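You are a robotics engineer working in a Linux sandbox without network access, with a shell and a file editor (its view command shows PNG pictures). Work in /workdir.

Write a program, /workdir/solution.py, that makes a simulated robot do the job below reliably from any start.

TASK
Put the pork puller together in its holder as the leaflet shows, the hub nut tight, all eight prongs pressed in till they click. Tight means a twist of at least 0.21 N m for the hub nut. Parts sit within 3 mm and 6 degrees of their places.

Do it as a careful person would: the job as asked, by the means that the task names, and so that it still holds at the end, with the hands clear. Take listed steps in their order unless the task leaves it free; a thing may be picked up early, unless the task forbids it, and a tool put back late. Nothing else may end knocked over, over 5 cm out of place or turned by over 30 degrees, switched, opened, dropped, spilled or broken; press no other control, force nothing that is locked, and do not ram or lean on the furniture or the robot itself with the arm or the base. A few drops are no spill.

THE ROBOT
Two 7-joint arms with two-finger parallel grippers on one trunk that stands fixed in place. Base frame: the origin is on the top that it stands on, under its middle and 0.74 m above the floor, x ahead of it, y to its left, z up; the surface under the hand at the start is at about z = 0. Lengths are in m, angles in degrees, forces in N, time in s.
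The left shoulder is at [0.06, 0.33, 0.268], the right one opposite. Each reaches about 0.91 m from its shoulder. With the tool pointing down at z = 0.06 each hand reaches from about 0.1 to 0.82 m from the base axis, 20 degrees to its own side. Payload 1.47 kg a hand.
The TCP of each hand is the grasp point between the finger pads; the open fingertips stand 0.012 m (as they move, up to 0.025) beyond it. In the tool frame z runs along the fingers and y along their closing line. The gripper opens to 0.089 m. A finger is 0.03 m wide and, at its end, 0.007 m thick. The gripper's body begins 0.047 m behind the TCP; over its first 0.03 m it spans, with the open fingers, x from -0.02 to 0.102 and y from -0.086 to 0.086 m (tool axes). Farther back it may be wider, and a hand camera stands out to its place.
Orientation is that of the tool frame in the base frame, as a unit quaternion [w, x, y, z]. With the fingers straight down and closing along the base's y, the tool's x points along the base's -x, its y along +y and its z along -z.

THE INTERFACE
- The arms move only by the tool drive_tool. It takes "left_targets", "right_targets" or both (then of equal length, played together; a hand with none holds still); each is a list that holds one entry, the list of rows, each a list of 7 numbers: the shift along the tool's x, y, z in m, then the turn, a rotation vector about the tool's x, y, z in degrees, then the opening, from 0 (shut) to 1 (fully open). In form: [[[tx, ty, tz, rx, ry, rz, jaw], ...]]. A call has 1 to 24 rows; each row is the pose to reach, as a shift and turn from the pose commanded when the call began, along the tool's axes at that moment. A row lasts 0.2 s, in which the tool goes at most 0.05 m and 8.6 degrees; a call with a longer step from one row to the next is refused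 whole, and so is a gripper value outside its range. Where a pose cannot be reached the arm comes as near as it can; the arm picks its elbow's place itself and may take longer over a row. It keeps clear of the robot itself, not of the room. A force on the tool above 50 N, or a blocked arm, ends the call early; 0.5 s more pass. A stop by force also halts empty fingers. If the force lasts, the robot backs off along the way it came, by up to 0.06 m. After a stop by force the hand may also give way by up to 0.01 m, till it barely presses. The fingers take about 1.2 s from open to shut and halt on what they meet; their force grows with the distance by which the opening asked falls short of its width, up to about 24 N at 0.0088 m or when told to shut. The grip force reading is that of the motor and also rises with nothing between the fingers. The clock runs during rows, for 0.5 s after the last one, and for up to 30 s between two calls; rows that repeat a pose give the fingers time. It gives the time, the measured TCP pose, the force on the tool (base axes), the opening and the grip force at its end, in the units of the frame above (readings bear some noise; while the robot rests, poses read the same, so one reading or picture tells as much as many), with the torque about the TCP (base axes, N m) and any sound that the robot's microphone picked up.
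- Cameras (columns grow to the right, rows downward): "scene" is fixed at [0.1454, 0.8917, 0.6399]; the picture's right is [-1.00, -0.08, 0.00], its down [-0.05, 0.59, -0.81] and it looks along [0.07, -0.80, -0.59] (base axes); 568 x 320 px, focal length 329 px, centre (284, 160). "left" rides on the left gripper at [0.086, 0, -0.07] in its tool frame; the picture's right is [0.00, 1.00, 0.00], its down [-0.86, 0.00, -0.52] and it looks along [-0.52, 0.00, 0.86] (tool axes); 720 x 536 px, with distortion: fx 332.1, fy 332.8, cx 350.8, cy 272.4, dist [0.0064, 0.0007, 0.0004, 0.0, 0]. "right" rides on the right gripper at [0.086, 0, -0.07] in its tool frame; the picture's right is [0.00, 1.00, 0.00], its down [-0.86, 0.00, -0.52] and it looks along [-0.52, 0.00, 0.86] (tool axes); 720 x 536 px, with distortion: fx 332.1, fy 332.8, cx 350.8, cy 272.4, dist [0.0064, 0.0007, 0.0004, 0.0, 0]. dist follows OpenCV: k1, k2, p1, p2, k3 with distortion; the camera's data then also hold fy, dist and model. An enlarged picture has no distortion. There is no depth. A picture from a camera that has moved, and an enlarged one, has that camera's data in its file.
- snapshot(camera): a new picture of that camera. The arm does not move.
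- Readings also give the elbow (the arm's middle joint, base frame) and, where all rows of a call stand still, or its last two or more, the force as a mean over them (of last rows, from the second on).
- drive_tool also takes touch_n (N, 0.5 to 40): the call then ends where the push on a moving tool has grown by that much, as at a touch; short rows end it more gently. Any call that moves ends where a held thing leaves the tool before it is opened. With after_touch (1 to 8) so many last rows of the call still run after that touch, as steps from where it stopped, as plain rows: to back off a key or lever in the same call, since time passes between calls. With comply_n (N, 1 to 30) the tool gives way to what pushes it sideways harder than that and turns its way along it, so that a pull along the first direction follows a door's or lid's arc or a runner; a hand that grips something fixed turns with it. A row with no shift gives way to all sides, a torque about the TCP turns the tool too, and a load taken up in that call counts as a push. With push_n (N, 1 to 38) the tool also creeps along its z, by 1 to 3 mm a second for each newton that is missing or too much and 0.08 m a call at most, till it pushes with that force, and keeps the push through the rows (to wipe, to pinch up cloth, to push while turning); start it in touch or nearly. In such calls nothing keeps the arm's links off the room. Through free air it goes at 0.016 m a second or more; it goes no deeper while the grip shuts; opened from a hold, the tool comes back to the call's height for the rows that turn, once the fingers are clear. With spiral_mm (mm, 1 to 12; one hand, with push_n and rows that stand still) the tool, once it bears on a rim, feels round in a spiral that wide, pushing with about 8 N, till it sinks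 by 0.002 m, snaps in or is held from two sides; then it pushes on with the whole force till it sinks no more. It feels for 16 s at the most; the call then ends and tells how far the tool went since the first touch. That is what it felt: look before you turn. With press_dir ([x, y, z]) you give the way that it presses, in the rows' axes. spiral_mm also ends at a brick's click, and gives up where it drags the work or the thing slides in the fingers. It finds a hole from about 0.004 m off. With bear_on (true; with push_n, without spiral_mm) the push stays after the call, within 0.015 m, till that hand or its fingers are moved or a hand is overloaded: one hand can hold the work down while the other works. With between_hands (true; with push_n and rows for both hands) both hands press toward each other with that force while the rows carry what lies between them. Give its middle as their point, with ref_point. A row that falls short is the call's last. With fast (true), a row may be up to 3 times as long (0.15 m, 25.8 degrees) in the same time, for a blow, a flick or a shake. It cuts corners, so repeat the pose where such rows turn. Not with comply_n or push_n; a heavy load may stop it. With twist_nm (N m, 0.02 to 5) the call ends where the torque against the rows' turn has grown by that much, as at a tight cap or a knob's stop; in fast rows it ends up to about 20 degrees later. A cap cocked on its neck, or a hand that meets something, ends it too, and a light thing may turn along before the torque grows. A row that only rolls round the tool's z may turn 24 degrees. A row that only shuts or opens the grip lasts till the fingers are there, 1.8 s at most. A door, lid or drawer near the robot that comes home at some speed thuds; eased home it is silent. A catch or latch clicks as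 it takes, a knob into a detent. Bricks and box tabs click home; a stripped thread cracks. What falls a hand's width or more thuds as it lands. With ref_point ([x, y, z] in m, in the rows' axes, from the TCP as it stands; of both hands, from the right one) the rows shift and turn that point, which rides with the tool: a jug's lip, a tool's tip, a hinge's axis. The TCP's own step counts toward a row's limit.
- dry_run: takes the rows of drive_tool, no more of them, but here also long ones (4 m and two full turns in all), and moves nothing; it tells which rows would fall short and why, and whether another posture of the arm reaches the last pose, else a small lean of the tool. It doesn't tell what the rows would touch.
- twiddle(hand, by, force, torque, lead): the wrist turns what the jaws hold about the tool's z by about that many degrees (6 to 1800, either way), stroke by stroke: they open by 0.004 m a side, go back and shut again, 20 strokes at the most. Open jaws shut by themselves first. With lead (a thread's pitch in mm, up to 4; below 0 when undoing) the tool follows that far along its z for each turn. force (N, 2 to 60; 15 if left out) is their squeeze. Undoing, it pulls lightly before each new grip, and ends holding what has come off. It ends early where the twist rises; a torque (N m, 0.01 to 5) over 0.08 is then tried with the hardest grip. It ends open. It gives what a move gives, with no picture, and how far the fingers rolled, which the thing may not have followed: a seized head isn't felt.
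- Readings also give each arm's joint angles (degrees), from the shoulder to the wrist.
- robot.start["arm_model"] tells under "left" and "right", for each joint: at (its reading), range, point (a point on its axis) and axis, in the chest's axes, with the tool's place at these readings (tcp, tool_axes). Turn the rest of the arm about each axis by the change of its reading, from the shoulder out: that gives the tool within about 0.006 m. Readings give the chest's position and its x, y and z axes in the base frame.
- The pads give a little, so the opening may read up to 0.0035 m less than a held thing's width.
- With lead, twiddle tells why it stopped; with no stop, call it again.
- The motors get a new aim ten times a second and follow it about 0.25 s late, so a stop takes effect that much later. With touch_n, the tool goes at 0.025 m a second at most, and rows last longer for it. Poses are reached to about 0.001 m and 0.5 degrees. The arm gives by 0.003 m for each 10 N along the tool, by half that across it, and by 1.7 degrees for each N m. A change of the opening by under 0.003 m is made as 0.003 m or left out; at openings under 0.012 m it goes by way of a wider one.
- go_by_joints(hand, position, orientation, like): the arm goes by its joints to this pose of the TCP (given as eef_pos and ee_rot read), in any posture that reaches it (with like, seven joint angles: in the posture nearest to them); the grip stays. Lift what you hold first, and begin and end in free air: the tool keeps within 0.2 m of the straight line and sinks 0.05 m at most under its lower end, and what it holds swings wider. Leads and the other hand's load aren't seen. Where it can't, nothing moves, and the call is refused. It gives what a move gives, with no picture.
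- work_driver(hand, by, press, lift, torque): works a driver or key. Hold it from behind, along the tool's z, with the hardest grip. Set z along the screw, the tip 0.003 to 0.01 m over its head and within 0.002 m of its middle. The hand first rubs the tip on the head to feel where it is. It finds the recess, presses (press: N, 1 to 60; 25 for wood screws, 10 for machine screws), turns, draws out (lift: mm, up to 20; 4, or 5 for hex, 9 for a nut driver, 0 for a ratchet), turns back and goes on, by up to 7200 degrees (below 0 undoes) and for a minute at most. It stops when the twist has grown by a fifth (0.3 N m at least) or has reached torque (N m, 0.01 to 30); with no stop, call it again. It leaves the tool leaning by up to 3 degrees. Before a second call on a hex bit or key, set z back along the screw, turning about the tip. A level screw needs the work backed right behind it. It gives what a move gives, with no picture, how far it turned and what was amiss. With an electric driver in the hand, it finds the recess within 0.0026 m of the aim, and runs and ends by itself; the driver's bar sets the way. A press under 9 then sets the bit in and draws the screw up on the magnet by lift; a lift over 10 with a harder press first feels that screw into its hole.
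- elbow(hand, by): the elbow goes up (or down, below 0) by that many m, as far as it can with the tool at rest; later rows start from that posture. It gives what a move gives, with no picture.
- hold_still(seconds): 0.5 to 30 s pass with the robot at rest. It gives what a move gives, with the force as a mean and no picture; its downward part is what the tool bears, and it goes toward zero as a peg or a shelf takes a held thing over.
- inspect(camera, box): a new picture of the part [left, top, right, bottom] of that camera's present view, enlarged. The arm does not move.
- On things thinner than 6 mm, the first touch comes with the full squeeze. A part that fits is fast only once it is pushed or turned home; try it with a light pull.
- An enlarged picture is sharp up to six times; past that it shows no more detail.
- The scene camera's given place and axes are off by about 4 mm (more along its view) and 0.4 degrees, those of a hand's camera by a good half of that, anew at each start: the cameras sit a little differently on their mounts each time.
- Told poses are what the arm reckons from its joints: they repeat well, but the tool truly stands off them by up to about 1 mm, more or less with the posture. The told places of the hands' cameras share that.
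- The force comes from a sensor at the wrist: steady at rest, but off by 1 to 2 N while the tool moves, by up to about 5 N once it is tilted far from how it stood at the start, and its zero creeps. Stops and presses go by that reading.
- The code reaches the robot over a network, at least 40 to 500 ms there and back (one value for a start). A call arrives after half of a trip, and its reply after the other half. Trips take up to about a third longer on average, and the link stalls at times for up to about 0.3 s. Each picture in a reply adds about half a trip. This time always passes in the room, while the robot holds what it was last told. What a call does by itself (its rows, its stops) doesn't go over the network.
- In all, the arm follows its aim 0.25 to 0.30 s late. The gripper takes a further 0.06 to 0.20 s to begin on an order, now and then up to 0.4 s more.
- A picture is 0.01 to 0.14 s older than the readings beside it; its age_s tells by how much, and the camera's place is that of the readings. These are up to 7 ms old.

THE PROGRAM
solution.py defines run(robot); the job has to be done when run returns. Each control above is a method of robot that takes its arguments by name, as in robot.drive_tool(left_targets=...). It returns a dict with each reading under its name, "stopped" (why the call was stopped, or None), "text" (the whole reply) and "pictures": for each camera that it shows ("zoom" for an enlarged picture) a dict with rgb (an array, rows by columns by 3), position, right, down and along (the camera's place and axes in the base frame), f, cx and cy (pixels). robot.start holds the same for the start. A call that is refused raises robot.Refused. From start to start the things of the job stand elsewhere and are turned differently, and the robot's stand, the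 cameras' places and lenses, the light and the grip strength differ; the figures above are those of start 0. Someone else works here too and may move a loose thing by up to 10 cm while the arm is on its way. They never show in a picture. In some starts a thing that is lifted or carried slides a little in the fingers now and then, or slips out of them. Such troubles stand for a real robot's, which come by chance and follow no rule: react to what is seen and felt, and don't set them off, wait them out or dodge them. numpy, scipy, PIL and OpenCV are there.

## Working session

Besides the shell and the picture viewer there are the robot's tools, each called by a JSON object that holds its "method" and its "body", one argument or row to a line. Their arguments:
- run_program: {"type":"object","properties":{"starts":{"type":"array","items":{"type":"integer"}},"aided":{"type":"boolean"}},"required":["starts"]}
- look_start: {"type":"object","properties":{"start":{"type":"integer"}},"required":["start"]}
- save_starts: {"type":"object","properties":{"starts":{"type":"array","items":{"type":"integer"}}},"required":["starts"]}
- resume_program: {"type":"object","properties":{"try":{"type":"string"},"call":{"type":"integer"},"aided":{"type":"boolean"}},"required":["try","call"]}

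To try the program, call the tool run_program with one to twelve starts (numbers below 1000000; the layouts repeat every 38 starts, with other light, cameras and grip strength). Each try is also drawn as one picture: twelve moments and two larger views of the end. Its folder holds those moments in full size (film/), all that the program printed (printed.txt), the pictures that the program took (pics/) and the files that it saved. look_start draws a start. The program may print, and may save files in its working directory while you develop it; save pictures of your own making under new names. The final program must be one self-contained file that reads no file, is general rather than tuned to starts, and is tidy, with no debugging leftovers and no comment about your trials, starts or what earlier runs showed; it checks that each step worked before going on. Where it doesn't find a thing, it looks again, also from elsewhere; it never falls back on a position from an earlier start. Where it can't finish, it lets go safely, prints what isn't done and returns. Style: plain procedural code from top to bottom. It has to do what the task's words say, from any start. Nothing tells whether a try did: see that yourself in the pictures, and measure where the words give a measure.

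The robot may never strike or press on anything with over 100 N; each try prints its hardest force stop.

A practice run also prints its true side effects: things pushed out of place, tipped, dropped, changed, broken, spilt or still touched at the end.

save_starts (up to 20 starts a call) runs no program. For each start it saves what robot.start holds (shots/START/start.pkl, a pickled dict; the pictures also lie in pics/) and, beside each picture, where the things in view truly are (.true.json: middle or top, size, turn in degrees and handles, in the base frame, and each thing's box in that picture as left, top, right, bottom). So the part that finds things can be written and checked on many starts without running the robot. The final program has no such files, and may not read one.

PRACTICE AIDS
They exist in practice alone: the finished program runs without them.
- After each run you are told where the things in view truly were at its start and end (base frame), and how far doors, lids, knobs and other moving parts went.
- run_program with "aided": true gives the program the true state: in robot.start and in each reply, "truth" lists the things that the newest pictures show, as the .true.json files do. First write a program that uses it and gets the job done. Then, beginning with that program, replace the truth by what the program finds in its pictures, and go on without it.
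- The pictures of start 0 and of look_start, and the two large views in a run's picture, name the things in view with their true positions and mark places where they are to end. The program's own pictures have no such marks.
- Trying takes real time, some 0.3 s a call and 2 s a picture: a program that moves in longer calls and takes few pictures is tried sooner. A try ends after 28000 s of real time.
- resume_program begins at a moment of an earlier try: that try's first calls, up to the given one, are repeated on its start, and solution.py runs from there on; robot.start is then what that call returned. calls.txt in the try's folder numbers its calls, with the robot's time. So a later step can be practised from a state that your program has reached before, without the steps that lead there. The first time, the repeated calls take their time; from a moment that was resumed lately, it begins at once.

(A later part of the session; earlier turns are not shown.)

```bash
cd /workdir && sed -n 1,520p solution.py
```

```text
"""Assembles the pork puller in its holder: shaft, guard, sleeve, disc, nut, short and long prongs.

The hand cameras find the parts by colour and measure them by fitting the outlines of their shapes.
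A pose is a pair (position, axes); shapes are written in mm, everything else is in m and degrees.
"""
from itertools import product
from types import SimpleNamespace

import cv2
import numpy as np
from scipy.optimize import least_squares
from scipy.spatial.transform import Rotation

MM = 1e-3
UP = np.array([0.0, 0.0, 1.0])


# ---------------------------------------------------------------- geometry

def turn(vector):
    return Rotation.from_rotvec(vector, degrees=True).as_matrix()


def turn_of(axes):
    return Rotation.from_matrix(axes).as_rotvec(degrees=True)


def wrap(angle, period=360):
    return (angle + period / 2) % period - period / 2


def heading(vector):
    return np.degrees(np.arctan2(vector[1], vector[0]))


def length(vector):
    return np.linalg.norm(vector, axis=-1)


def unit(vector):
    return vector / np.maximum(length(vector), 1e-9)[..., None]


def standing(x, y, z=0.0, yaw=0.0):
    return np.array([x, y, z], float), turn(UP * yaw)


def raised(pose, height):
    return pose[0] + UP * height, pose[1]


def yaw_of(pose):
    return heading(pose[1][:, 0])


def tilt_of(pose):
    return np.degrees(np.arccos(np.clip(pose[1][2, 2], -1, 1)))


def to_base(pose, points):
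    return np.asarray(points) @ pose[1].T + pose[0]


def to_local(pose, points):
    return (np.asarray(points) - pose[0]) @ pose[1]


def chain(first, second):
    return to_base(first, second[0]), first[1] @ second[1]


def inverse(pose):
    return -pose[0] @ pose[1], pose[1].T


# ---------------------------------------------------------------- shapes

def turned(outer, inner=(), at=(0, 0)):
    """A round solid, given by (radius, height) points of its outside and of its bore."""
    return dict(at=np.array([*at, 0]) * MM, outer=np.array(outer) * MM, inner=np.array(inner).reshape(-1, 2) * MM)


def block(x, y, z):
    low, high = np.array([x, y, z]).T * MM
    return dict(low=low, high=high)


def set_at(shape, place):
    """The shape moved by so many mm."""
    return [{key: value + np.array(place) * MM if key in ('at', 'low', 'high') else value for key, value in solid.items()}
            for solid in shape]


def prong_shape(height):
    return [turned([(3.9, 0), (4.5, 0.6), (4.5, 10), (6, 10), (6, height - 14), (2.9, height - 0.9), (0, height)])]


def around(radius, angle):
    return radius * np.cos(np.radians(angle)), radius * np.sin(np.radians(angle))


SOCKETS = {'short': [around(39, 45 + 90 * k) for k in range(4)], 'long': [around(56, 90 * k) for k in range(4)]}
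RACK_PLACES = {'shaft': (-102.5, 0, 14)}
RACK_PLACES.update({f'{kind} prong {k + 1}': (48.1 * k - 37.4, y, 15)
                    for kind, y in (('short', -30.1), ('long', 30.1)) for k in range(4)})
PRONGS = [name for name in RACK_PLACES if 'prong' in name]
SHAPES = {
    'holder': [block((-59.5, 59.5), (-74.6, 74.6), (0, 11.6)), block((-17.9, 17.9), (-17.9, 17.9), (11.6, 51.5)),
               block((-8.5, 8.5), (-8.5, 8.5), (51.5, 51.5)), block((-52.2, -36), (-40.2, 40.2), (11.7, 11.7)),
               *[turned([(4.65, 13.3)], at=(x, y)) for x in (-47.1, 47.1) for y in (-62.1, 62.1)]],
    'rack': [block((-132.3, 132.3), (-54.8, 54.8), (0, 13.4)),
             turned([(14.9, 13.4), (14.9, 44)], [(9.8, 44)], RACK_PLACES['shaft'][:2]),
             *[turned([(9.4, 13.4), (9.4, 24.6)], at=RACK_PLACES[name][:2]) for name in PRONGS]],
    'leaflet': [block((-210, 210), (0, 0), (0, 320))],
    'shaft': [block((-6, 6), (-6, 6), (1.5, 44.5)),
              turned([(6, 44.5), (6, 50), (12, 50), (12, 58), (6, 58), (6, 137.8), (4, 140.5), (4, 154), (3, 156)])],
    'guard': [turned([(16, 3.3), (16, 22)], [(6.4, 22)]),
              turned([(78, 0), (78, 9.3)], [(6.4, 0), (6.4, 3.3), (75, 3.3), (75, 9.3)])],
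    'sleeve': [turned([(12, 0), (12, 36)], [(7.4, 0), (6.4, 1), (6.4, 35), (7.4, 36)])],
    'disc': [turned([(68, 0), (68, 5), (14, 5), (14, 24)], [(6.4, 0), (6.4, 24)]),
             *[turned([(9, 5), (9, 16)], [(5, 14.5), (5.8, 16)], at) for ring in SOCKETS.values() for at in ring]],
    'nut': [turned([(14, 0), (14, 18)], [(5.25, 0), (4.3, 1), (4.3, 18)])],
    **{name: prong_shape(56 if 'short' in name else 78) for name in PRONGS},
}
LEAFLET_LEAN = turn([-33, 0, 0])
BASES = {'left': np.array([0.06, 0.33, 0]), 'right': np.array([0.06, -0.33, 0])}
ARM_BASE = [turned([(64, 0), (64, 12), (50, 12), (50, 170), (65, 170), (65, 340)])]
IDLE_ARM = [turned([(135, 120), (135, 650)])]
MAST = [turned([(62, 0), (62, 150)]), block((-250, 10), (-45, 45), (0, 700))]
HAND_BODY = [block((-24, 29), (-55, 55), (-80, -47)), block((-39, 39), (-55, 55), (-160, -80)),
             block((-60, -39), (-22, 22), (-126, -83)), block((39, 73), (-6, 6), (-130, -92)),
             block((73, 102), (-15, 15), (-103, -66)), block((102, 112), (-15, 15), (-98, -73))]
TRUNK = [(MAST, standing(0, 0)), *[(ARM_BASE, standing(*base)) for base in BASES.values()]]


def fingertip(opening):
    """How far the fingertips stand beyond the TCP at this opening."""
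    return 0.025 - 0.013 * ((opening - 0.015) / 0.074) ** 2


def finger_shape(opening, width=None):
    """The fingers at the opening, pads first; with a width, all the room that they take as they shut on it."""
    inner, gap, tip = np.array([(width or opening) / 2, opening / 2, fingertip(width or opening)]) / MM
    layers = ((16, 7.5, 46, 0), (9, 15, 46, 9), (15, 22, 72, 42), (9, 38, 72, 51), (8, 54, 92, 62))
    return [block((-half, half), sorted((side * inner, side * (gap + thick))), (tip - back, tip - front))
            for half, thick, back, front in layers for side in (-1, 1)]

def inside(shape, points, margin):
    """Which of the points lie in the shape when it is grown by the margin."""
    found = np.zeros(points.shape[:-1], bool)
    for solid in shape:
        if 'low' in solid:
            found |= ((points > solid['low'] - margin) & (points < solid['high'] + margin)).all(-1)
            continue
        outer, inner = solid['outer'], solid['inner']
        r, z = np.hypot(points[..., 0] - solid['at'][0], points[..., 1] - solid['at'][1]), points[..., 2] - solid['at'][2]
        near = (z > outer[0, 1] - margin) & (z < outer[-1, 1] + margin) & (r < outer[:, 0].max() + margin)
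        r, height = r[near], z[near]
        hit = r < np.interp(height, outer[:, 1], outer[:, 0]) + margin
        if len(inner):
            hit &= r > np.interp(height, inner[:, 1], inner[:, 0]) - margin
        found[near] |= hit
    return found


def distance(shape, points):
    """How far each point lies from the shape, with its bores filled."""
    gaps = []
    for solid in shape:
        if 'low' in solid:
            gaps.append(length(np.maximum(np.maximum(solid['low'] - points, points - solid['high']), 0)))
            continue
        local, outer = points - solid['at'], solid['outer']
        r, z = length(local[..., :2]), local[..., 2]
        gaps += [np.hypot(np.maximum(r - max(r0, r1), 0), z - np.clip(z, z0, z1))
                 for (r0, z0), (r1, z1) in zip(outer, outer[1:]) if z1 > z0]
    return np.min(gaps, axis=0)


def skin(shape, spacing):
    """Points on the outside of a shape."""
    points = []
    for solid in shape:
        if 'low' in solid:
            ticks = [np.linspace(low, high, int((high - low) / spacing) + 2)
                     for low, high in zip(solid['low'], solid['high'])]
            grid = np.stack(np.meshgrid(*ticks), -1).reshape(-1, 3)
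            points.append(grid[((grid == solid['low']) | (grid == solid['high'])).any(1)])
            continue
        profile = np.vstack([solid['outer'][0] * [0, 1], solid['outer']])
        rings = [ring for first, second in zip(profile, profile[1:])
                 for ring in np.linspace(first, second, int(length(second - first) / spacing) + 2)[1:]]
        points += [ring_points(solid['at'] + UP * z, r, spacing)[:, :3] for r, z in rings]
    return np.vstack(points)


def height_of(name):
    return max(solid['outer'][-1, 1] for solid in SHAPES[name] if 'outer' in solid)


def radius_of(name):
    return max(solid['outer'][:, 0].max() for solid in SHAPES[name] if 'outer' in solid)


def ends_of(name, pose):
    return to_base(pose, [0 * UP, height_of(name) * UP])


def flipped(name, pose):
    return chain(pose, (height_of(name) * UP, turn([180, 0, 0])))


def line_points(start, end, spacing):
    """Points along a line, each followed by the line's direction."""
    step = np.subtract(end, start)
    count = int(round(length(step) / spacing))
    along = (np.arange(count)[:, None] + 0.5) / max(count, 1)
    return np.hstack([start + along * step, np.tile(step / max(length(step), 1e-9), (count, 1))])


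def ring_points(middle, radius, spacing):
    angle = np.linspace(0, 2 * np.pi, max(8, int(2 * np.pi * radius / spacing)), endpoint=False)
    cos, sin, zero = np.cos(angle), np.sin(angle), 0 * angle
    return np.hstack([middle + radius * np.c_[cos, sin, zero], np.c_[-sin, cos, zero]])


def shape_edges(shape, eye, spacing):
    """Creases and silhouettes of a shape seen from the eye, in the shape's frame."""
    edges = []
    for solid in shape:
        if 'low' in solid:
            corners = np.array([solid['low'], solid['high']])
            for axis in range(3):
                for i, j in ((0, 0), (0, 1), (1, 0), (1, 1)):
                    ends = corners.copy()
                    ends[:, axis - 1], ends[:, axis - 2] = corners[i, axis - 1], corners[j, axis - 2]
                    edges.append(line_points(*ends, 2 * spacing))
            continue
        at, outer = solid['at'], solid['outer']
        edges += [ring_points(at + UP * z, r, spacing) for r, z in np.vstack([outer, solid['inner']]) if r > 0]
        sight = eye - at
            if z1 - z0 > spacing:
                cosine = (r0 + (r1 - r0) * (sight[2] - z0) / (z1 - z0)) / length(sight[:2])
                for side in (-1, 1) if abs(cosine) < 1 else ():
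                    out = turn(UP * (heading(sight) + side * np.degrees(np.arccos(cosine))))[:, 0]
                    edges.append(line_points(at + out * r0 + UP * z0, at + out * r1 + UP * z1, spacing))
    return np.vstack(edges)


def unhidden(points, eye, bodies):
    """Which of the points can be seen from the eye past the bodies, pairs of shape and pose."""
    ways = (eye - points) / length(eye - points)[:, None]
    steps = np.r_[0.3, 0.6, 1, 1.5, np.arange(2, 30, 1.5), np.arange(30, length(eye - points).max(initial=0) / MM, 5)] * MM
    rays = points[:, None] + steps[:, None] * ways[:, None]
    clear = np.ones(len(points), bool)
    for shape, pose in bodies:
        clear[clear] = ~inside(shape, to_local(pose, rays[clear]), -0.1 * MM).any(1)
    return clear


# ---------------------------------------------------------------- measuring in pictures

def project(view, points):
    local = to_local(view.pose, points)
    flat = local[..., :2] / np.maximum(local[..., 2:], 1e-3)
    flat = flat * (1 + view.bulge * (flat ** 2).sum(-1, keepdims=True))
    return flat * view.focal + view.centre


def in_picture(view, pixels):
    return ((pixels > 3) & (pixels < np.array(view.rgb.shape[1::-1]) - 4)).all(-1)


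def sample(image, pixels):
    pixels = np.asarray(pixels, np.float32)
    return cv2.remap(image, pixels[..., 0], pixels[..., 1], cv2.INTER_LINEAR, borderMode=cv2.BORDER_REPLICATE)


def prepare(view):
    """Adds a smoothed picture, its noise and a field of edge directions that ignores contrast.

    Edges count by their sharpness, which tells outlines from shadows and from the gleam on metal.
    """
    view.smooth = cv2.GaussianBlur(np.sqrt(view.rgb.astype(np.float32) + 8), (0, 0), 1.0)
    gx, gy = (cv2.Sobel(view.smooth, cv2.CV_32F, *order, scale=0.125) for order in ((1, 0), (0, 1)))
    xx, yy, xy = (gx * gx).sum(2), (gy * gy).sum(2), (gx * gy).sum(2)
    view.noise = max(float(np.sqrt(np.median(xx + yy))), 0.012)
    fine = sum((slope * (slope - cv2.GaussianBlur(slope, (0, 0), 2.5))).sum(2) for slope in (gx, gy))
    view.sharpness = np.clip(2.5 * fine / (xx + yy + 1e-9), 0, 1)
    view.field = np.dstack([xx - yy, 2 * xy]) * (view.sharpness / (xx + yy + (3 * view.noise) ** 2))[..., None]
    return view


def visible_edges(view, shape, pose, others=()):
    """Points on the edges of a placed shape that the view shows, and the edges' normals in the picture."""
    eye = view.pose[0]
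    spacing = max(1.0 * MM, 7 * length(pose[0] - eye) / view.focal[0])
    edges = shape_edges(shape, to_local(pose, eye), min(spacing, 4 * MM))
    points, ways = to_base(pose, edges[:, :3]), edges[:, 3:] @ pose[1].T
    keep = in_picture(view, project(view, points))
    keep[keep] = unhidden(points[keep], eye, [(shape, pose), *view.screens, *others])
    points, ways = points[keep], ways[keep]
    along = project(view, points + ways * 1e-4) - project(view, points)
    return points, along[:, ::-1] * [1, -1] / (length(along)[:, None] + 1e-12)


def edge_offsets(view, pixels, normals, reach):
    """For each pixel, how far along its normal the best edge lies, and how clear that edge is (0 to 1)."""
    steps = np.arange(-reach - 1, reach + 1.01, 0.5)
    across = pixels[:, None] + steps[:, None] * normals[:, None]
    along = (normals[:, ::-1] * [1, -1])[:, None]
    profile = sum(sample(view.smooth, across + side * along) for side in (-2, 0, 2)) / 3
    slope = length(profile[:, 2:] - profile[:, :-2]) / view.noise
    steps = steps[1:-1]
    peak = (slope[:, 1:-1] >= np.maximum(slope[:, :-2], slope[:, 2:])) * sample(view.sharpness, across[:, 2:-2])
    merit = peak * slope[:, 1:-1] / (slope[:, 1:-1] + 3) * (1 - 0.5 * (steps[1:-1] / reach) ** 2)
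    best, rows = merit.argmax(1) + 1, np.arange(len(pixels))
    before, top, after = slope[rows, best - 1], slope[rows, best], slope[rows, best + 1]
    offsets = steps[best] + np.clip(0.25 * (before - after) / np.minimum(before - 2 * top + after, -1e-6), -0.5, 0.5)
    return offsets, peak[rows, best - 1] * top ** 2 / (top ** 2 + 6)


def doubled(normals):
    return np.c_[normals[:, 0] ** 2 - normals[:, 1] ** 2, 2 * normals[:, 0] * normals[:, 1]].astype(np.float32)


def edges_met(view, pixels, normals):
    """For each pixel, how surely an edge passes through it across its normal (0 to 1)."""
    offsets, clear = edge_offsets(view, pixels, normals, 2)
    field = sample(view.field, (pixels + offsets[:, None] * normals)[None])[0]
    return clear * (abs(offsets) < 1.2) * ((field * doubled(normals)).sum(1) > 0.8 * length(field))


def pixel_slopes(pixels_at, values, spread):
    """The pixels at the values, and how they move with each value per unit of its spread."""
    pixels = pixels_at(values)
    nudges = np.diag(spread * 1e-3)
    slopes = [[(moved - here) * 1e3 for moved, here in zip(pixels_at(values + nudge), pixels)] for nudge in nudges]
    return pixels, [np.stack(of_view, -1) for of_view in zip(*slopes)]


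def settle(views, normals, pixels_at, values, spread, reaches=(5, 3, 2, 2)):
    """Moves the values, kept near zero by their spread, till the model's pixels lie on edges.

    Returns them with the share of the model's edge points that are met.
    """
    for reach in reaches:
        pixels, slopes = pixel_slopes(pixels_at, values, spread)
        offsets, clear = np.hstack([edge_offsets(*found, reach) for found in zip(views, pixels, normals)])
        rates = np.einsum('nik,ni->nk', np.vstack(slopes), np.vstack(normals))
        prior, step = values / np.maximum(spread, 1e-12), np.zeros(len(values))
        for _ in range(6):
            weights = 0.2 * clear / (1 + ((offsets - rates @ step) / (0.3 * reach)) ** 2)
            weighted = rates.T * weights
            step = np.linalg.solve(weighted @ rates + np.eye(len(values)), weighted @ offsets - prior)
        values = values + step * spread
    met = np.hstack([edges_met(*found) for found in zip(views, pixels_at(values), normals)])
    return values, float(met.sum() / (len(met) + 10))


def grid_starts(views, normals, pixels_at, search):
    """The few best values on a grid that spans the search range, and the grid's pitch in pixels."""
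    pixels, slopes = pixel_slopes(pixels_at, 0 * search, search)
    spans = np.percentile(abs(np.einsum('nik,ni->nk', np.vstack(slopes), np.vstack(normals))), 85, axis=0)
    pitch = 2.0
    while np.prod(2 * (spans // pitch) + 1) > 12000:
        pitch *= 1.15
    ticks = [np.linspace(-1, 1, 2 * int(n) + 1) if n else [0] for n in spans // pitch]
    grid = np.stack(np.meshgrid(*ticks), -1).reshape(-1, len(search)).astype(np.float32)
    support = 0
    for view, here, slope, normal in zip(views, pixels, slopes, normals):
        few = slice(None, None, len(here) // 300 + 1)
        moved = (grid @ slope[few].reshape(-1, len(search)).T.astype(np.float32)).reshape(len(grid), -1, 2)
        field = sample(cv2.GaussianBlur(view.field, (0, 0), 0.5 * pitch), moved + here[few].astype(np.float32))
        support = support + field.reshape(len(grid), -1) @ doubled(normal[few]).ravel()
    starts = []
    for _ in range(3):
        starts.append(grid[support.argmax()])
        support[(abs(grid - starts[-1]) * spans < 2.5 * pitch).all(1)] = -np.inf
    return [start * search for start in starts], pitch


def shifted(pose, values, frame):
    """The pose after a shift and a turn (six values) along and about the axes of the frame."""
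    spin = turn(frame[1] @ values[3:])
    return frame[0] + frame[1] @ values[:3] + spin @ (pose[0] - frame[0]), spin @ pose[1]


def merit_of(result):
    return result[1]


def fit(views, shape, pose, spread, search=None, frame=None, others=()):
    """Fits a shape to the views from a rough pose; returns the pose and the share of its edges that are met.

    Spread (how far each value is free) and search (how far it is scanned) are three shifts in mm and three
    turns in degrees, in the frame, which is upright at the pose unless given.
    """
    units = np.array([MM, MM, MM, 1, 1, 1])
    frame = frame or (pose[0], np.eye(3))

    def model(start):
        placed = shifted(pose, start, frame)
        found = [(view, *visible_edges(view, shape, placed, others)) for view in views]
        found = [(view, to_local(placed, points), normals) for view, points, normals in found if len(points) > 15]

        def pixels_at(values):
            moved = shifted(pose, values, frame)
            return [project(view, to_base(moved, points)) for view, points, _ in found]
        return [view for view, _, _ in found], [normals for _, _, normals in found], pixels_at

    starts, pitch = [np.zeros(6)], 4
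    if search is not None and (seen := model(starts[0]))[0]:
        found, pitch = grid_starts(*seen, np.array(search) * units)
        starts += found
    best = np.zeros(6), 0.0
    for start in starts:
        seen = model(start)
        if seen[0]:
            result = settle(*seen, start, np.array(spread) * units, (np.ceil(pitch) + 2, 4, 3, 2, 2))
            best = max(best, result, key=merit_of)
    return shifted(pose, best[0], frame), best[1]


# ---------------------------------------------------------------- finding things by colour

def blank_out(mask, view, shape, pose):
    for solid in shape:
        points = to_base(pose, skin([solid], 0.02))
        points = points[to_local(view.pose, points)[:, 2] > 0.25 * length(points - view.pose[0])]
        if len(points):
            cv2.fillConvexPoly(mask, cv2.convexHull(np.int32(project(view, points))), 0)


def colour_masks(view):
    """Masks of the table's green, the parts' colours, and of all that the robot leaves in sight."""
    logs = np.log(cv2.GaussianBlur(view.rgb.astype(np.float32), (0, 0), 1.0) + 4)
    red, blue = logs[..., 0] - logs[..., 1], logs[..., 2] - logs[..., 1]
    seen = np.ones(red.shape, np.uint8)
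    seen[-20:] = 0
    for shape, pose in view.screens + TRUNK:
        blank_out(seen, view, shape, pose)
    greenish = (red + blue < -0.2) & (red < 0.03) & (blue > -0.55)
    table = (np.median(red[greenish]), np.median(blue[greenish])) if greenish.mean() > 0.05 else (-0.15, -0.23)
    red, blue = red - table[0], blue - table[1]
    masks = {'seen': cv2.erode(seen, np.ones((11, 11))) > 0,
             'green': (red + blue < 0.2) & (abs(red - blue) < 0.2),
             'red': (red > 0.4) & (blue > -0.1),
             'yellow': (red > 0.18) & (blue < -0.28)}
    masks['grey'] = ~(masks['green'] | masks['red'] | masks['yellow'])
    return {colour: (mask & masks['seen']).astype(np.float32) for colour, mask in masks.items()}


CELL = 4 * MM
MAP = np.stack(np.meshgrid(np.arange(-0.2, 0.85, CELL), np.arange(-1, 1, CELL), [8 * MM], indexing='ij'), -1)[:, :, 0]


def table_map(views, height=0.0):
    """The views' colour masks laid on the table; green seen from anywhere beats what hides it from elsewhere."""
    layers = dict.fromkeys(views[0].masks, 0)
    for view in views:
        pixels = project(view, MAP + UP * height)
        for colour, mask in view.masks.items():
            layers[colour] = np.maximum(layers[colour], sample(mask, pixels) * in_picture(view, pixels))
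    return {colour: layer if colour in ('green', 'seen') else layer * (1 - layers['green'])
            for colour, layer in layers.items()}


def table_sides(views):
    """How far the table reaches to the right and to the left."""
    ahead = (MAP[:, 0, 0] > 0.15) & (MAP[:, 0, 0] < 0.5)
    across = MAP[0, table_map(views)['green'][ahead].mean(0) > 0.4, 1]
    return across.min(initial=0), across.max(initial=0)


def footprint_guesses(layers, colour, reach_of, yaws):
    """The best few places and yaws for a patch of a colour with green around it.

    reach_of(x, y) tells how many mm a point of the thing's frame lies outside the patch (nan: no matter).
    """
    ticks = np.arange(-62, 63) * CELL
    offsets = np.stack(np.meshgrid(ticks, ticks, [0], indexing='ij'), -1)[:, :, 0]
    best, best_yaw = np.full(MAP.shape[:2], -1.0), np.zeros(MAP.shape[:2])
    for yaw in yaws:
        local = offsets @ turn(UP * yaw) / MM
        reach = reach_of(local[..., 0], local[..., 1])
        patch, rim = (reach < -2) & (reach > -40), (reach > 4) & (reach < 24)
        score = (cv2.filter2D(layers[colour] - layers['green'], -1, patch / patch.sum())
                 + cv2.filter2D(layers['green'] - layers[colour], -1, rim / rim.sum()))
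        best_yaw[score > best] = yaw
        best = np.maximum(best, score)
    guesses = []
    least = max(0.6, 0.75 * best.max())
    while len(guesses) < 3 and best.max() > least:
        cell = np.unravel_index(best.argmax(), best.shape)
        guesses.append((*MAP[cell][:2], best_yaw[cell]))
        best[length(MAP - MAP[cell]) < 0.06] = -1
    return guesses


def on_plane(view, pixel, height):
    way = view.pose[1] @ np.r_[(pixel - view.centre) / view.focal, 1]
    return view.pose[0] + way * (height - view.pose[0][2]) / min(way[2], -0.05)


def yellow_spots(view, height):
    """The middles of small yellow patches with table around them."""
    count, labels, _, middles = cv2.connectedComponentsWithStats(view.masks['yellow'].astype(np.uint8))
    spots = []
    for label in range(1, count):
        patch, spot = (labels == label).astype(np.uint8), on_plane(view, middles[label], height)
        area = patch.sum() * (length(spot - view.pose[0]) / view.focal[0] / MM) ** 2
        rim = cv2.dilate(patch, np.ones((15, 15))) > cv2.dilate(patch, np.ones((7, 7)))
        if 200 < area < 3500 and view.masks['green'][rim].mean() > 0.3:
            spots.append(spot)
    return spots


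def rough_poses(name, views):
```

```bash
cd /workdir && sed -n 520,1070p solution.py
```

```text
def rough_poses(name, views):
    """Poses that the colours suggest for a thing, each with the range (mm, degrees) to search around it."""
    if name in ('sleeve', 'nut'):
        height = SHAPES[name][0]['outer'][-1, 1] * 0.6
        return [(standing(*spot[:2]), 8, 0) for view in views for spot in yellow_spots(view, height)]
    layers = table_map(views)
    if name in ('guard', 'disc'):
        colour, radius, yaws = ('red', 78, [0]) if name == 'guard' else ('grey', 68, [0, 30, 60])
        guesses = footprint_guesses(layers, colour, lambda x, y: np.hypot(x, y) - radius, [0])
        return [(standing(x, y, 0, yaw), 12, 15 * (name == 'disc')) for x, y, _ in guesses for yaw in yaws]
    if name == 'leaflet':
        guesses = footprint_guesses(layers, 'grey', lambda x, y: np.where(y < 40, np.maximum(abs(x) - 210, -y), np.nan),
                                    range(-135, -44, 3))
        return [(chain(standing(x, y, 0, yaw), (0 * UP, LEAFLET_LEAN)), 30, 4) for x, y, yaw in guesses]
    half = SHAPES[name][0]['high'] / MM
    guesses = footprint_guesses(layers, 'grey', lambda x, y: np.maximum(abs(x) - half[0], abs(y) - half[1]),
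                                range(0, 180, 5))
    return [(standing(x, y, 0, yaw + flip), 12, 6) for x, y, yaw in guesses for flip in (0, 180)]


def candidates(name, shape, views, others=()):
    """Poses of a thing that fit the views, with their merit, the best first."""
    found = []
    for pose, shift, spin in rough_poses(name, views):
        ranges = [shift, shift, 0, 0, 0, spin]
        counts = np.array([len(visible_edges(view, shape, pose, others)[0]) for view in views])
        fits = [fit([views[k]], shape, pose, ranges, ranges, others=others) for k in np.argsort(-counts)[:2]]
        weights = np.sort(counts)[::-1][:2] + 1
        merits = np.array([merit for _, merit in fits])
        found.append((fits[np.argmax(merits * weights)][0], merits @ weights / weights.sum()))
    return sorted(found, key=merit_of, reverse=True)


# ---------------------------------------------------------------- finding a part that may lie any way

COLOURS = {'guard': 'red', 'disc': 'grey', 'sleeve': 'yellow', 'nut': 'yellow'}
KEYED = ('shaft', 'disc')
STACK = 0.07


def ground_heights(others):
    """How high things reach over each cell of the map: all of them, and only those lower than the fitted guard."""
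    heights, levels = np.zeros((2, *MAP.shape[:2])), np.arange(0.5, 220, 1.5) * MM
    for shape, pose in others:
        near = length((MAP - pose[0])[..., :2]) < 0.15
        columns = (MAP[near] * [1, 1, 0])[:, None] + levels[:, None] * UP
        for layer in heights[:1 + (pose[0][2] < STACK)]:
            layer[near] = np.maximum(layer[near], (inside(shape, to_local(pose, columns), 0) * levels).max(1))
    return heights


def open_cells(place, radius, leaflet):
    """The cells around the place, but for those under the leaflet and the robot."""
    beside = to_local(standing(*leaflet[0], yaw_of(leaflet)), MAP)
    free = (length((MAP - place)[..., :2]) < radius) & (MAP[..., 0] > -0.05) & (MAP[..., 0] < 0.7)
    free &= (beside[..., 1] < 0) | (abs(beside[..., 0]) > 0.22)
    for base in (*BASES.values(), 0):
        free &= length(MAP - base) > 0.07
    return np.argwhere(free)


def tilt_step(name):
    """The step between tilts that moves the part's ends by about two cells."""
    return 90 / np.ceil(max(height_of(name) / 2, radius_of(name)) * np.pi / 4 / CELL)


def attitudes(name):
    step, steepest = tilt_step(name), 45 if name in ('guard', 'disc') else 91 if name in COLOURS else 130
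    return [turn(UP * azimuth) @ turn([0, -tilt, 0]) for tilt in np.arange(0, steepest, step)
            for azimuth in np.linspace(0, 360, int(360 * np.sin(np.radians(tilt)) / step) + 1, endpoint=False)]


def resting_places(points, ahead, cells, grounds):
    """Lets a part, given by points about its middle, down on the grounds at each cell.

    Returns its middles where it is then borne both ahead of the middle and behind it.
    """
    points, strides, middles = points[np.argsort(points[:, 2])], [MAP.shape[1], 1], []
    underside = points[np.unique(np.round(points[:, :2] / (2 * CELL)), axis=0, return_index=True)[1]]
    steps, front = np.round(underside[:, :2] / CELL).astype(int) @ strides, underside @ ahead > 0
    for ground in grounds:
        rises = ground.ravel()[(cells @ strides)[:, None] + steps] - underside[:, 2]
        steady = abs(rises[:, front].max(1) - rises[:, ~front].max(1)) < 6 * MM
        middles.append(np.c_[MAP[tuple(cells.T)][:, :2], rises.max(1)][steady])
    return np.unique(np.vstack(middles), axis=0)


def strange_edges(view, known):
    """For eight directions, how clear an edge passes near each pixel, but for the edges of known things.

    Given twice: for a part low down, which the stack may hide, and for one on the stack.
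    """
    free = view.masks['seen'].copy()
    covers = [(SHAPES[name], pose) for name, pose in known.items() if name in ('guard', 'disc') and pose[0][2] > STACK]
    for name, pose in known.items():
        points, normals = visible_edges(view, SHAPES[name], pose, covers)
        pixels, along = project(view, points), normals[:, ::-1] * [7, -7]
        cv2.polylines(free, np.int32(np.stack([pixels - along, pixels + along], 1)), False, 0, 7)
        if name in ('leaflet', *PRONGS) or (name == 'shaft' and len(covers) < 2):
            blank_out(free, view, SHAPES[name], pose)
    low = free.copy()
    for shape, pose in covers:
        blank_out(low, view, shape, pose)
    angles, near = np.arange(8) * np.pi / 4, cv2.getStructuringElement(cv2.MORPH_ELLIPSE, (9, 9))
    return np.array([[cv2.dilate(np.float32(mask * (view.field @ [-np.cos(a), -np.sin(a)])), near) for a in angles]
                     for mask in (low, free)])


def half_outline(name):
    """Edge points of the part's round body, about its middle, on one side of it."""
    body = [solid for solid in SHAPES[name][:2] if 'outer' in solid and not solid['at'].any()]
    if name == 'shaft':
        body.append(turned([(7, 1.5), (7, 44.5)]))
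    edges = shape_edges(body, np.array([9.0, 0, 0]), 3 * MM) - np.r_[0, 0, height_of(name) / 2, 0, 0, 0]
    edges = edges[(edges[:, 1] > 0) & ((abs(edges[:, 5]) > 0.5) | (edges[:, 0] > 3.5 * MM) | (name in COLOURS))]
    return edges[np.linspace(0, len(edges) - 1, 30).astype(int)]


def outline_support(view, strange, colour, edges, middles, axis):
    """How well the view bears out both sides of a round part about each of the middles."""
    across, met = unit(np.cross(axis, view.pose[0] - middles)), []
    for side in (-1, 1):
        frames = np.stack([np.cross(across, axis), side * across, axis + 0 * across], 1)
        points = middles[:, None] + edges[:, :3] @ frames
        pixels = project(view, points)
        ways = project(view, points + edges[:, 3:] * MM @ frames) - pixels
        x, y = np.moveaxis(np.clip(pixels + 0.5, 0, np.array(view.rgb.shape[1::-1]) - 1).astype(int), -1, 0)
        bins = np.round(np.arctan2(ways[..., 1], ways[..., 0]) * 8 / np.pi).astype(int) % 8
        met.append(strange[(middles[:, 2:] > STACK).astype(int), bins, y, x] * in_picture(view, pixels))
        if colour:
            met[-1] += 0.4 * sample(view.masks[colour], project(view, middles[:, None] + 0.7 * edges[:, :3] @ frames))
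    return (np.min(met, axis=0) + np.mean(met, axis=0)).mean(1) / 2


def best_two(merits):
    return np.sort(merits, axis=0)[-2:].mean(0)


def likely_poses(name, views, known, cells, grounds):
    """The few poses over the cells, standing, lying or leaning, in which the part best explains the views."""
    half, edges = UP * height_of(name) / 2, half_outline(name)
    points, stranges = skin(SHAPES[name], 6 * MM) - half, [strange_edges(view, known) for view in views]
    found, poses = [], []
    for axes in attitudes(name):
        middles = resting_places(points @ axes.T, np.cross(axes[:, 1], UP), cells, grounds)
        if not len(middles):
            continue
        for stride, count in ((7, 150), (1, 10)):
            scores = best_two([outline_support(view, strange, COLOURS.get(name), edges[stride // 2::stride], middles, axes[:, 2])
                               for view, strange in zip(views, stranges)])
            best = np.argsort(-scores)[:count]
            middles, scores = middles[best], scores[best]
        found += [(score, (middle - axes @ half, axes)) for score, middle in zip(scores, middles)]
    for score, pose in sorted(found, key=lambda entry: -entry[0]):
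        if len(poses) < 8 and all(length(ends_of(name, pose) - ends_of(name, other)).max() > 0.015 for other in poses):
            poses.append(pose)
    return poses


def fit_roll(views, name, pose, others):
    """Finds how the shaft or the disc is turned about its own axis."""
    rolled = [chain(pose, standing(0, 0, 0, roll)) for roll in range(-45, 45, 10)]
    return max((fit(views, SHAPES[name], start, [0.5, 0.5, 0, 0, 0, 5], [0, 0, 0, 0, 0, 5], start, others)
                for start in rolled), key=merit_of)


def laid_flat(name, pose):
    """The pose standing or lying on the bare table that is closest to the given one."""
    tilt = 0 if tilt_of(pose) < 45 else 94.2 if name == 'shaft' else 90
    axes = turn(turn(UP * heading(pose[1][:, 2]))[:, 1] * (tilt - tilt_of(pose))) @ pose[1]
    lowest = (skin(SHAPES[name], 4 * MM) @ axes[2]).min() if tilt else 0
    return np.r_[(ends_of(name, pose).mean(0) - axes[:, 2] * height_of(name) / 2)[:2], -lowest], axes


def ground_under(point, others):
    """How high things reach under the point."""
    column = np.linspace(point * [1, 1, 0], point, 800)
    return max((inside(shape, to_local(place, column), 0) * column[:, 2]).max() for shape, place in others)


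def evidence(view, name, pose, others):
    """How well the view bears out the part: also by its colour or, for a rod, by the edges that a plain bar would not have."""
    pose, merit = fit([view], SHAPES[name], pose, [1, 1, 1, 0.5, 0.5, 0], others=others)
    if name in COLOURS:
        pixels = project(view, to_base(pose, skin(SHAPES[name], 4 * MM)))
        return merit * min(3 * sample(view.masks[COLOURS[name]], pixels[None]).mean(), 1)
    points, normals = visible_edges(view, SHAPES[name], pose, others)
    telling = abs(length(to_local(pose, points)[:, :2]) - 6 * MM) > 0.9 * MM
    met = edges_met(view, project(view, points[telling]), normals[telling]) if telling.any() else []
    return min(merit, 1.4 * sum(met) / (len(met) + 5))


def at_rest(name, pose, others):
    """Tells whether the part is borne both ahead of its middle and behind it, and isn't sunk in the table."""
    points = to_base(pose, skin(SHAPES[name], 3 * MM))
    gaps = np.min([points[:, 2], *[distance(shape, to_local(place, points)) for shape, place in others]], axis=0)
    ahead = (points - ends_of(name, pose).mean(0)) @ turn(UP * heading(pose[1][:, 2]))[:, 0] > 0
    return max(abs(gaps[ahead].min()), abs(gaps[~ahead].min())) < 2.5 * MM


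def fit_stray(name, guess, views, others):
    """Fits a part that may lie any way. Its merit is that in the two views that show it best."""
    shape, ranges = SHAPES[name], [5, 5, 8, 0.7 * tilt_step(name), 0.7 * tilt_step(name), 0]
    pose, merit = fit(views, shape, guess, ranges, ranges, (ends_of(name, guess).mean(0), guess[1]), others)
    flat = raised(laid_flat(name, pose), ground_under(ends_of(name, pose).mean(0), others))
    points = to_base(flat, skin(shape, 4 * MM))
    if (length(ends_of(name, flat) - ends_of(name, pose)).max() < 10 * MM and abs(tilt_of(flat) - tilt_of(pose)) < 14
            and not any(inside(other, to_local(place, points), -2 * MM).any() for other, place in others)):
        ranges = [6, 6, 0, 0, 0, 4 * (tilt_of(flat) > 45)]
        flat, flat_merit = fit(views, shape, flat, ranges, ranges, (ends_of(name, flat).mean(0), np.eye(3)), others)
        pose = flat if flat_merit > 0.75 * merit else pose
    if name in KEYED:
        pose, _ = fit_roll(views, name, pose, others)
    merits = [evidence(view, name, pose, others) for view in views]
    return pose, best_two(merits) * (1 if at_rest(name, pose, others) else 0.8)

# ---------------------------------------------------------------- the robot

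job = SimpleNamespace()
FULL_OPENING = 0.0888
SHOULDER = 0.268
PACE = 0.04
OUTWARD = {'left': 1, 'right': -1}
RESTING_JOINTS = [-45, -11, 0, 105, 0, 85, 0]


class Setback(Exception):
    """A step went wrong in a way that a fresh attempt may mend."""


def measured(hand):
    w, x, y, z = job.reading[hand + '_ee_rot']
    return job.reading[hand + '_eef_pos'] + job.offset[hand], Rotation.from_quat([x, y, z, w]).as_matrix()


def opening_of(hand):
    return job.reading[hand + '_opening']


def note_reply(reply):
    job.reading = reply
    job.heard += [line for line in reply['text'].split('\n') if line.startswith('heard')]


def note_loss(name, pose, place):
    """Notes where a lost part last stood, and where to look for it: all over, the nearest places first and twice."""
    spots = [place * [1, 1, 0], job.poses['holder'][0] + 0.01 * UP]
    spots += [np.array([x, y, 0]) for x in (0.14, 0.36, 0.58) for y in np.linspace(job.sides[0] + 0.1, job.sides[1] - 0.1, 6)]
    places = [(spot, []) for spot in sorted(spots, key=lambda spot: length((spot - place)[:2]))]
    job.lost[name] = pose, places[:9] + places[:4] + places[9:]


def check_hold(hand):
    name = job.held
    if name and hand == job.hand and opening_of(hand) < max(job.width - 8 * MM, job.width / 2):
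        job.held, place = None, chain(measured(hand), job.grip)[0]
        back = (job.origin[0] - place) * [1, 1, 0]
        note_loss(name, job.origin, place + unit(back) * min(length(back), 0.04))
        raise Setback(f'the {name} slipped out of the fingers')


def mishap(trouble):
    """A setback that counts against the pose in which the hand last set to work."""
    job.mishaps.append(job.goal)
    return Setback(trouble)


def rows_for(hand, poses):
    steps = [chain(inverse(job.aim[hand]), pose) for pose in poses]
    return {hand + '_targets': [[[*np.round([*shift, *turn_of(axes)], 6).tolist(), job.jaw[hand]] for shift, axes in steps]]}


def in_rows(last, path):
    """The path with poses put in, so that no step is longer than a row may be."""
    stops = []
    for pose in path:
        shift, spin = pose[0] - last[0], turn_of(pose[1] @ last[1].T)
        count = int(max(length(shift) / PACE, length(spin) / 8)) + 1
        stops += [(last[0] + shift * k / count, turn(spin * k / count) @ last[1]) for k in range(1, count + 1)]
        last = pose
    return stops


def drive(hand, path, **options):
    """Moves the tool along straight lines through the poses. Tells whether it came to the end."""
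    while path:
        path = in_rows(job.aim[hand], path)
        stops, path = path[:24], path[24:]
        note_reply(job.robot.drive_tool(**rows_for(hand, stops), **options))
        aim, real = stops[-1], measured(hand)
        error, twist = real[0] - aim[0], turn_of(real[1] @ aim[1].T)
        arrived = not job.reading['stopped'] and length(error) < 6 * MM and length(twist) < 3
        share = 0.5 if arrived else 1
        job.aim[hand] = aim[0] + share * error, turn(share * twist) @ aim[1]
        check_hold(hand)
        if not arrived:
            return False
    return True


def trim(hand, pose, point):
    """Drives to the pose, and again till the tool's point that matters is well in place."""
    for _ in range(4):
        drive(hand, [pose], touch_n=8)
        if job.reading['stopped'] or length((to_base(measured(hand), to_local(pose, point)) - point)[:2]) < 0.45 * MM:
            break


def set_fingers(hand, opening):
    job.jaw[hand] = min(opening / FULL_OPENING, 1)
    if abs(opening_of(hand) - opening) > 2 * MM:
        note_reply(job.robot.drive_tool(**rows_for(hand, [job.aim[hand]])))


def told_camera(picture):
    left, _, right = np.linalg.svd(np.array([picture['right'], picture['down'], picture['along']]).T)
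    return np.array(picture['position']), left @ right


def make_view(hand, picture):
    position, axes = told_camera(picture)
    return prepare(SimpleNamespace(
        rgb=picture['rgb'], pose=chain((position + job.offset[hand], axes), job.mount_error[hand]),
        focal=np.array([picture['f'], picture.get('fy', picture['f'])]), bulge=picture.get('dist', [0])[0],
        centre=np.array([picture['cx'], picture['cy']]) - 0.5,
        screens=[(finger_shape(opening_of(hand)), measured(hand))]))


def wide_view(hand):
    return make_view(hand, job.robot.snapshot(camera=hand)['pictures'][hand])


def with_colours(view):
    view.masks = colour_masks(view)
    return view


def close_view(hand, points, margin):
    """An enlarged picture of the points with a margin (m) around them."""
    mount, focal, centre, size = job.camera[hand]
    local = to_local(chain(measured(hand), mount), np.reshape(points, (-1, 3)))
    pixels, reach = local[:, :2] / local[:, 2:] * focal + centre, margin / local[:, 2:] * focal
    low, high = np.clip((pixels - reach).min(0), 0, size), np.clip((pixels + reach).max(0), 0, size)
    finest = max(1 / 6, 0.2 * MM * focal / local[:, 2].min())
    half = size / 2 * min(max(*((high - low) / size), finest), 0.95)
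    middle = np.clip((low + high) / 2, half, size - half)
    box = [int(value) for value in (*(middle - half), *(middle + half))]
    return make_view(hand, job.robot.inspect(camera=hand, box=box)['pictures']['zoom'])


# ---------------------------------------------------------------- keeping clear

ROOMY = 0.025


def hand_skin(opening, width=None):
    fingers = finger_shape(opening, width)
    return np.vstack([skin(fingers[:2], 3 * MM), skin(fingers[2:] + HAND_BODY, 9 * MM)])


def lowest_finger(pose, opening):
    return to_base(pose, skin(finger_shape(opening), 0.05))[:, 2].min()


def obstacles(hand, without=()):
    """All that the hand has to keep off: shape, pose and the least gap to leave."""
    other = 'left' if hand == 'right' else 'right'
    origin = standing(0, 0)
    found = [([block((-2000, 2000), (-2000, 2000), (-100, -1.5))], origin, 2 * MM),
             ([block((720, 2000), (-2000, 2000), (0, 2000))], origin, 10 * MM),
             (ARM_BASE, standing(*BASES[hand]), 6 * MM), (MAST, origin, 6 * MM),
             (ARM_BASE + IDLE_ARM, standing(*BASES[other]), 6 * MM)]
    for name, pose in job.poses.items():
        if name == 'leaflet':
            found.append(([block((-210, 210), (0, 120), (0, 322))], pose, 4 * MM))
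        elif name not in without:
            found.append((SHAPES[name], pose, 2 * MM))
    return found


def eaves(without):
    """The space under the guard and the disc, from which there is no way straight up."""
    return [([turned([(radius_of(name) / MM, -200), (radius_of(name) / MM, 5)])], pose, 2 * MM)
            for name, pose in job.poses.items() if name in ('guard', 'disc') and name != without and pose[0][2] > STACK]


def stacked(poses):
    """Many poses as one pair of arrays."""
    return np.array([pose[0] for pose in poses]), np.array([pose[1] for pose in poses])


def dot(first, second):
    return (first * second).sum(-1)


def arm_posture(hand, poses):
    """With the elbow upright: what the joints have to spare at each pose, as a gap, and points along wrist and forearm."""
    (places, axes), shoulder = poses, BASES[hand] + UP * SHOULDER
    along = axes[:, :, 2]
    forearm = places - 0.247 * along - shoulder
    for _ in range(6):
        hinge = unit(np.cross(forearm, along))
        offset = np.cross(hinge, along)
        wrist = places - 0.247 * along + 0.076 * offset
        span, out = length(wrist - shoulder), unit(wrist - shoulder)
        level = unit(np.cross(UP, out))
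        slope = np.arccos(np.clip((span ** 2 + 0.351 ** 2 - 0.298 ** 2) / (2 * span * 0.351), -1, 1))[:, None] + 0.2225
        forearm = np.cos(slope) * out + np.sin(slope) * np.cross(level, out)
    twist, bend, roll = np.degrees(np.arccos(np.clip(
        [dot(level, hinge), dot(forearm, along), -dot(offset, axes[:, :, 0])], -1, 1)))
    spare = [span - 0.15, 0.635 - span, (120 - twist) * MM / 2, (bend - 8) * MM, (150 - bend) * MM, (155 - roll) * MM / 4]
    balls = [places - along * k for k in (0.19, 0.25)] + [wrist - forearm * k for k in (0, 0.06, 0.12, 0.18)]
    return np.min(spare, axis=0), np.stack(balls, 1)


def gaps_left(poses, points, things):
    """For the points at each pose and for each obstacle, the gap that is left beyond its least gap, up to ROOMY.

    The points are taken in clusters, and only those clusters are looked into that may hold the nearest.
    """
    points = points[np.lexsort(np.floor(points / 0.03).T)]
    clusters = np.pad(points, ((0, -len(points) % 40), (0, 0)), 'edge').reshape(-1, 40, 3)
    middles = clusters.mean(1)
    sizes, gaps = length(clusters - middles[:, None]).max(1), np.full((len(things), len(poses[0])), ROOMY)
    for row, (shape, place, least) in zip(gaps, things):
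        places, axes = to_local(place, poses[0])[:, None], poses[1].transpose(0, 2, 1) @ place[1]
        close = np.flatnonzero(distance(shape, places[:, 0]) < length(points).max() + ROOMY + least)
        for near in np.array_split(close, len(close) // 150 + 1):
            rough = distance(shape, middles @ axes[near] + places[near]) - least
            k, cluster = np.nonzero(rough - sizes < np.minimum((rough + sizes).min(1, keepdims=True), ROOMY))
            np.minimum.at(row, near[k], distance(shape, clusters[cluster] @ axes[near[k]] + places[near[k]]).min(1) - least)
    return gaps.T


def spare_room(hand, poses, points, things):
    """For each pose and obstacle, the gap that hand and arm leave beyond its least gap; last, the same for the joints."""
    joints, balls = arm_posture(hand, poses)
    room = gaps_left(poses, points, things)
    for column, (shape, place, least) in zip(room.T, things):
        if shape is not ARM_BASE:
            column[:] = np.minimum(column, distance(shape, to_local(place, balls)).min(1) - 0.055 - least)
    return np.c_[room, np.minimum(joints, ROOMY)]


def arm_terms(hand, pose):
    """The pose as bearing and radius about the arm's base, height, the tool's swing (two values) and its roll."""
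    away = pose[0] - BASES[hand]
    axes = turn(-UP * heading(away)) @ pose[1] * [1, -1, -1]
    pivot = np.cross(UP, axes[:, 2])
    swing = pivot / max(length(pivot), 1e-9) * tilt_of((None, axes))
    return np.array([heading(away), length(away[:2]), away[2], *swing[:2], heading((turn(-swing) @ axes)[:, 0])])


def arm_pose(hand, terms):
    bearing, radius, height, swing_x, swing_y, roll = terms
    axes = turn(UP * bearing) @ turn([swing_x, swing_y, 0]) @ turn(UP * roll) * [1, -1, -1]
    return BASES[hand] + (*around(radius, bearing), height), axes


def route(hand, goal, height, reach=1, ease=0):
    """Poses that rise to the height, swing round the arm's base within the reach, and come down to the goal.

    Ease is the share of the swing, at either end, over which the arm is drawn in to that reach.
    """
    ends = [arm_terms(hand, job.aim[hand]), arm_terms(hand, goal)]
    wound = job.reading[hand + '_joint angles'][6] * OUTWARD[hand]
    ends[0][5] = wound + wrap(ends[0][5] - wound)
    tops = [np.array([bearing, max(radius, min(0.1 + 0.7 * height, 0.22, reach)) if height > z else radius, max(height, z), *rest])
            for bearing, radius, z, *rest in ends]
    swing = [np.array([bearing, min(radius, reach), *rest])
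             for bearing, radius, *rest in np.array([[1 - ease, ease], [ease, 1 - ease]]) @ tops]
    corners, poses = [ends[0], tops[0], *swing, tops[1], ends[1]], []
    for first, second in zip(corners, corners[1:]):
        change = abs(second - first)
        way = length([np.radians(change[0]) * max(first[1], second[1]), *change[1:3]])
        count = int(np.ceil(max(way / PACE, (change[0] + length(change[3:])) / 8) * 1.05))
        poses += [arm_pose(hand, first + (second - first) * k / count) for k in range(1, count + 1)]
    return poses or [goal]


def clear_route(hand, goal):
    """The lowest route on which the hand and what it holds pass all that is in the way."""
    things, points = obstacles(hand), hand_skin(opening_of(hand))
    if job.held:
        points = np.vstack([points, to_base(job.grip, skin(SHAPES[job.held], 9 * MM))])
    ends = stacked([job.aim[hand], goal])
    at_ends, best, best_slack = spare_room(hand, ends, points, things), None, -np.inf
    inner, outer = sorted(length((ends[0] - BASES[hand])[:, :2]).tolist())
    swings = [(1, 0)] + [(0.42, 0), (0.42, 0.4)] * (outer > 0.46) + [(inner, 0)] * (inner < 0.22)
    for swing, height in product(swings, np.arange(min(*ends[0][:, 2], 0.4), 0.45, 0.02)):
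        path = route(hand, goal, height, *swing)
        away, room = length(stacked(path)[0][:, None] - ends[0]), spare_room(hand, stacked(path), points, things)
        slack = (room - np.minimum((at_ends - 2 * MM + 0.1 * away[..., None]).min(1), [0.02] * len(things) + [0])).min()
        if slack > best_slack and (room > np.minimum(at_ends.min(0), 0) - 1.5 * MM)[:, :-1].all():
            best, best_slack = path, slack
        if best_slack >= 0:
            break
    if best is None:
        raise mishap(f'the {hand} hand has no clear way')
    return best


def in_reach(hand, goal):
    """Asks the robot whether the hand can come down to the goal, and a little beyond."""
    path = route(hand, raised(goal, 0.05), max(goal[0][2] + 0.06, 0.25))
    path = path[::-(len(path) // 23 + 1)][::-1] + [raised(goal, -3 * MM)]
    return 'fall short' not in job.robot.dry_run(**rows_for(hand, path))['text']


def travel(hand, goal):
    """Takes the hand to the goal. An elbow that has sagged is set upright, an arm that is stuck high up is unwound."""
    job.goal = hand, goal
    for attempt in range(3):
        arrived = drive(hand, clear_route(hand, goal))
        if not arrived and job.reading['stopped']:
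            break
        if not arrived and attempt == 1 and job.aim[hand][0][2] > 0.24:
            reset_arm(hand)
        elif not arrived or abs(job.reading[hand + '_joint angles'][2]) > 30:
            note_reply(job.robot.elbow(hand=hand, by=0.2))
        if arrived:
            return
    raise mishap(f'the {hand} hand did not get where it was sent')


def lookout(hand, bearing):
    """A high pose with the camera looking straight down."""
    return arm_pose(hand, [bearing * OUTWARD[hand], 0.29, 0.37, 0, -31, 0])


def resting(hand, bearing=45):
    """A high, upright pose with the elbow above the shoulder."""
    return arm_pose(hand, [bearing * OUTWARD[hand], 0.42, 0.37, 0, 0, 0])


def reset_arm(hand):
    """From high up, brings the arm to its resting pose in its plain posture."""
    position, axes = resting(hand)
    x, y, z, w = Rotation.from_matrix(axes).as_quat()
    note_reply(job.robot.go_by_joints(hand=hand, position=position.tolist(), orientation=[w, x, y, z], like=RESTING_JOINTS))
    job.aim[hand] = measured(hand)


def park(hand):
    if length(job.aim[hand][0] - resting(hand)[0]) > 0.02:
        travel(hand, resting(hand))
        if np.abs(np.subtract(job.reading[hand + '_joint angles'], RESTING_JOINTS)).max() > 15:
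            reset_arm(hand)


def use(hand):
```

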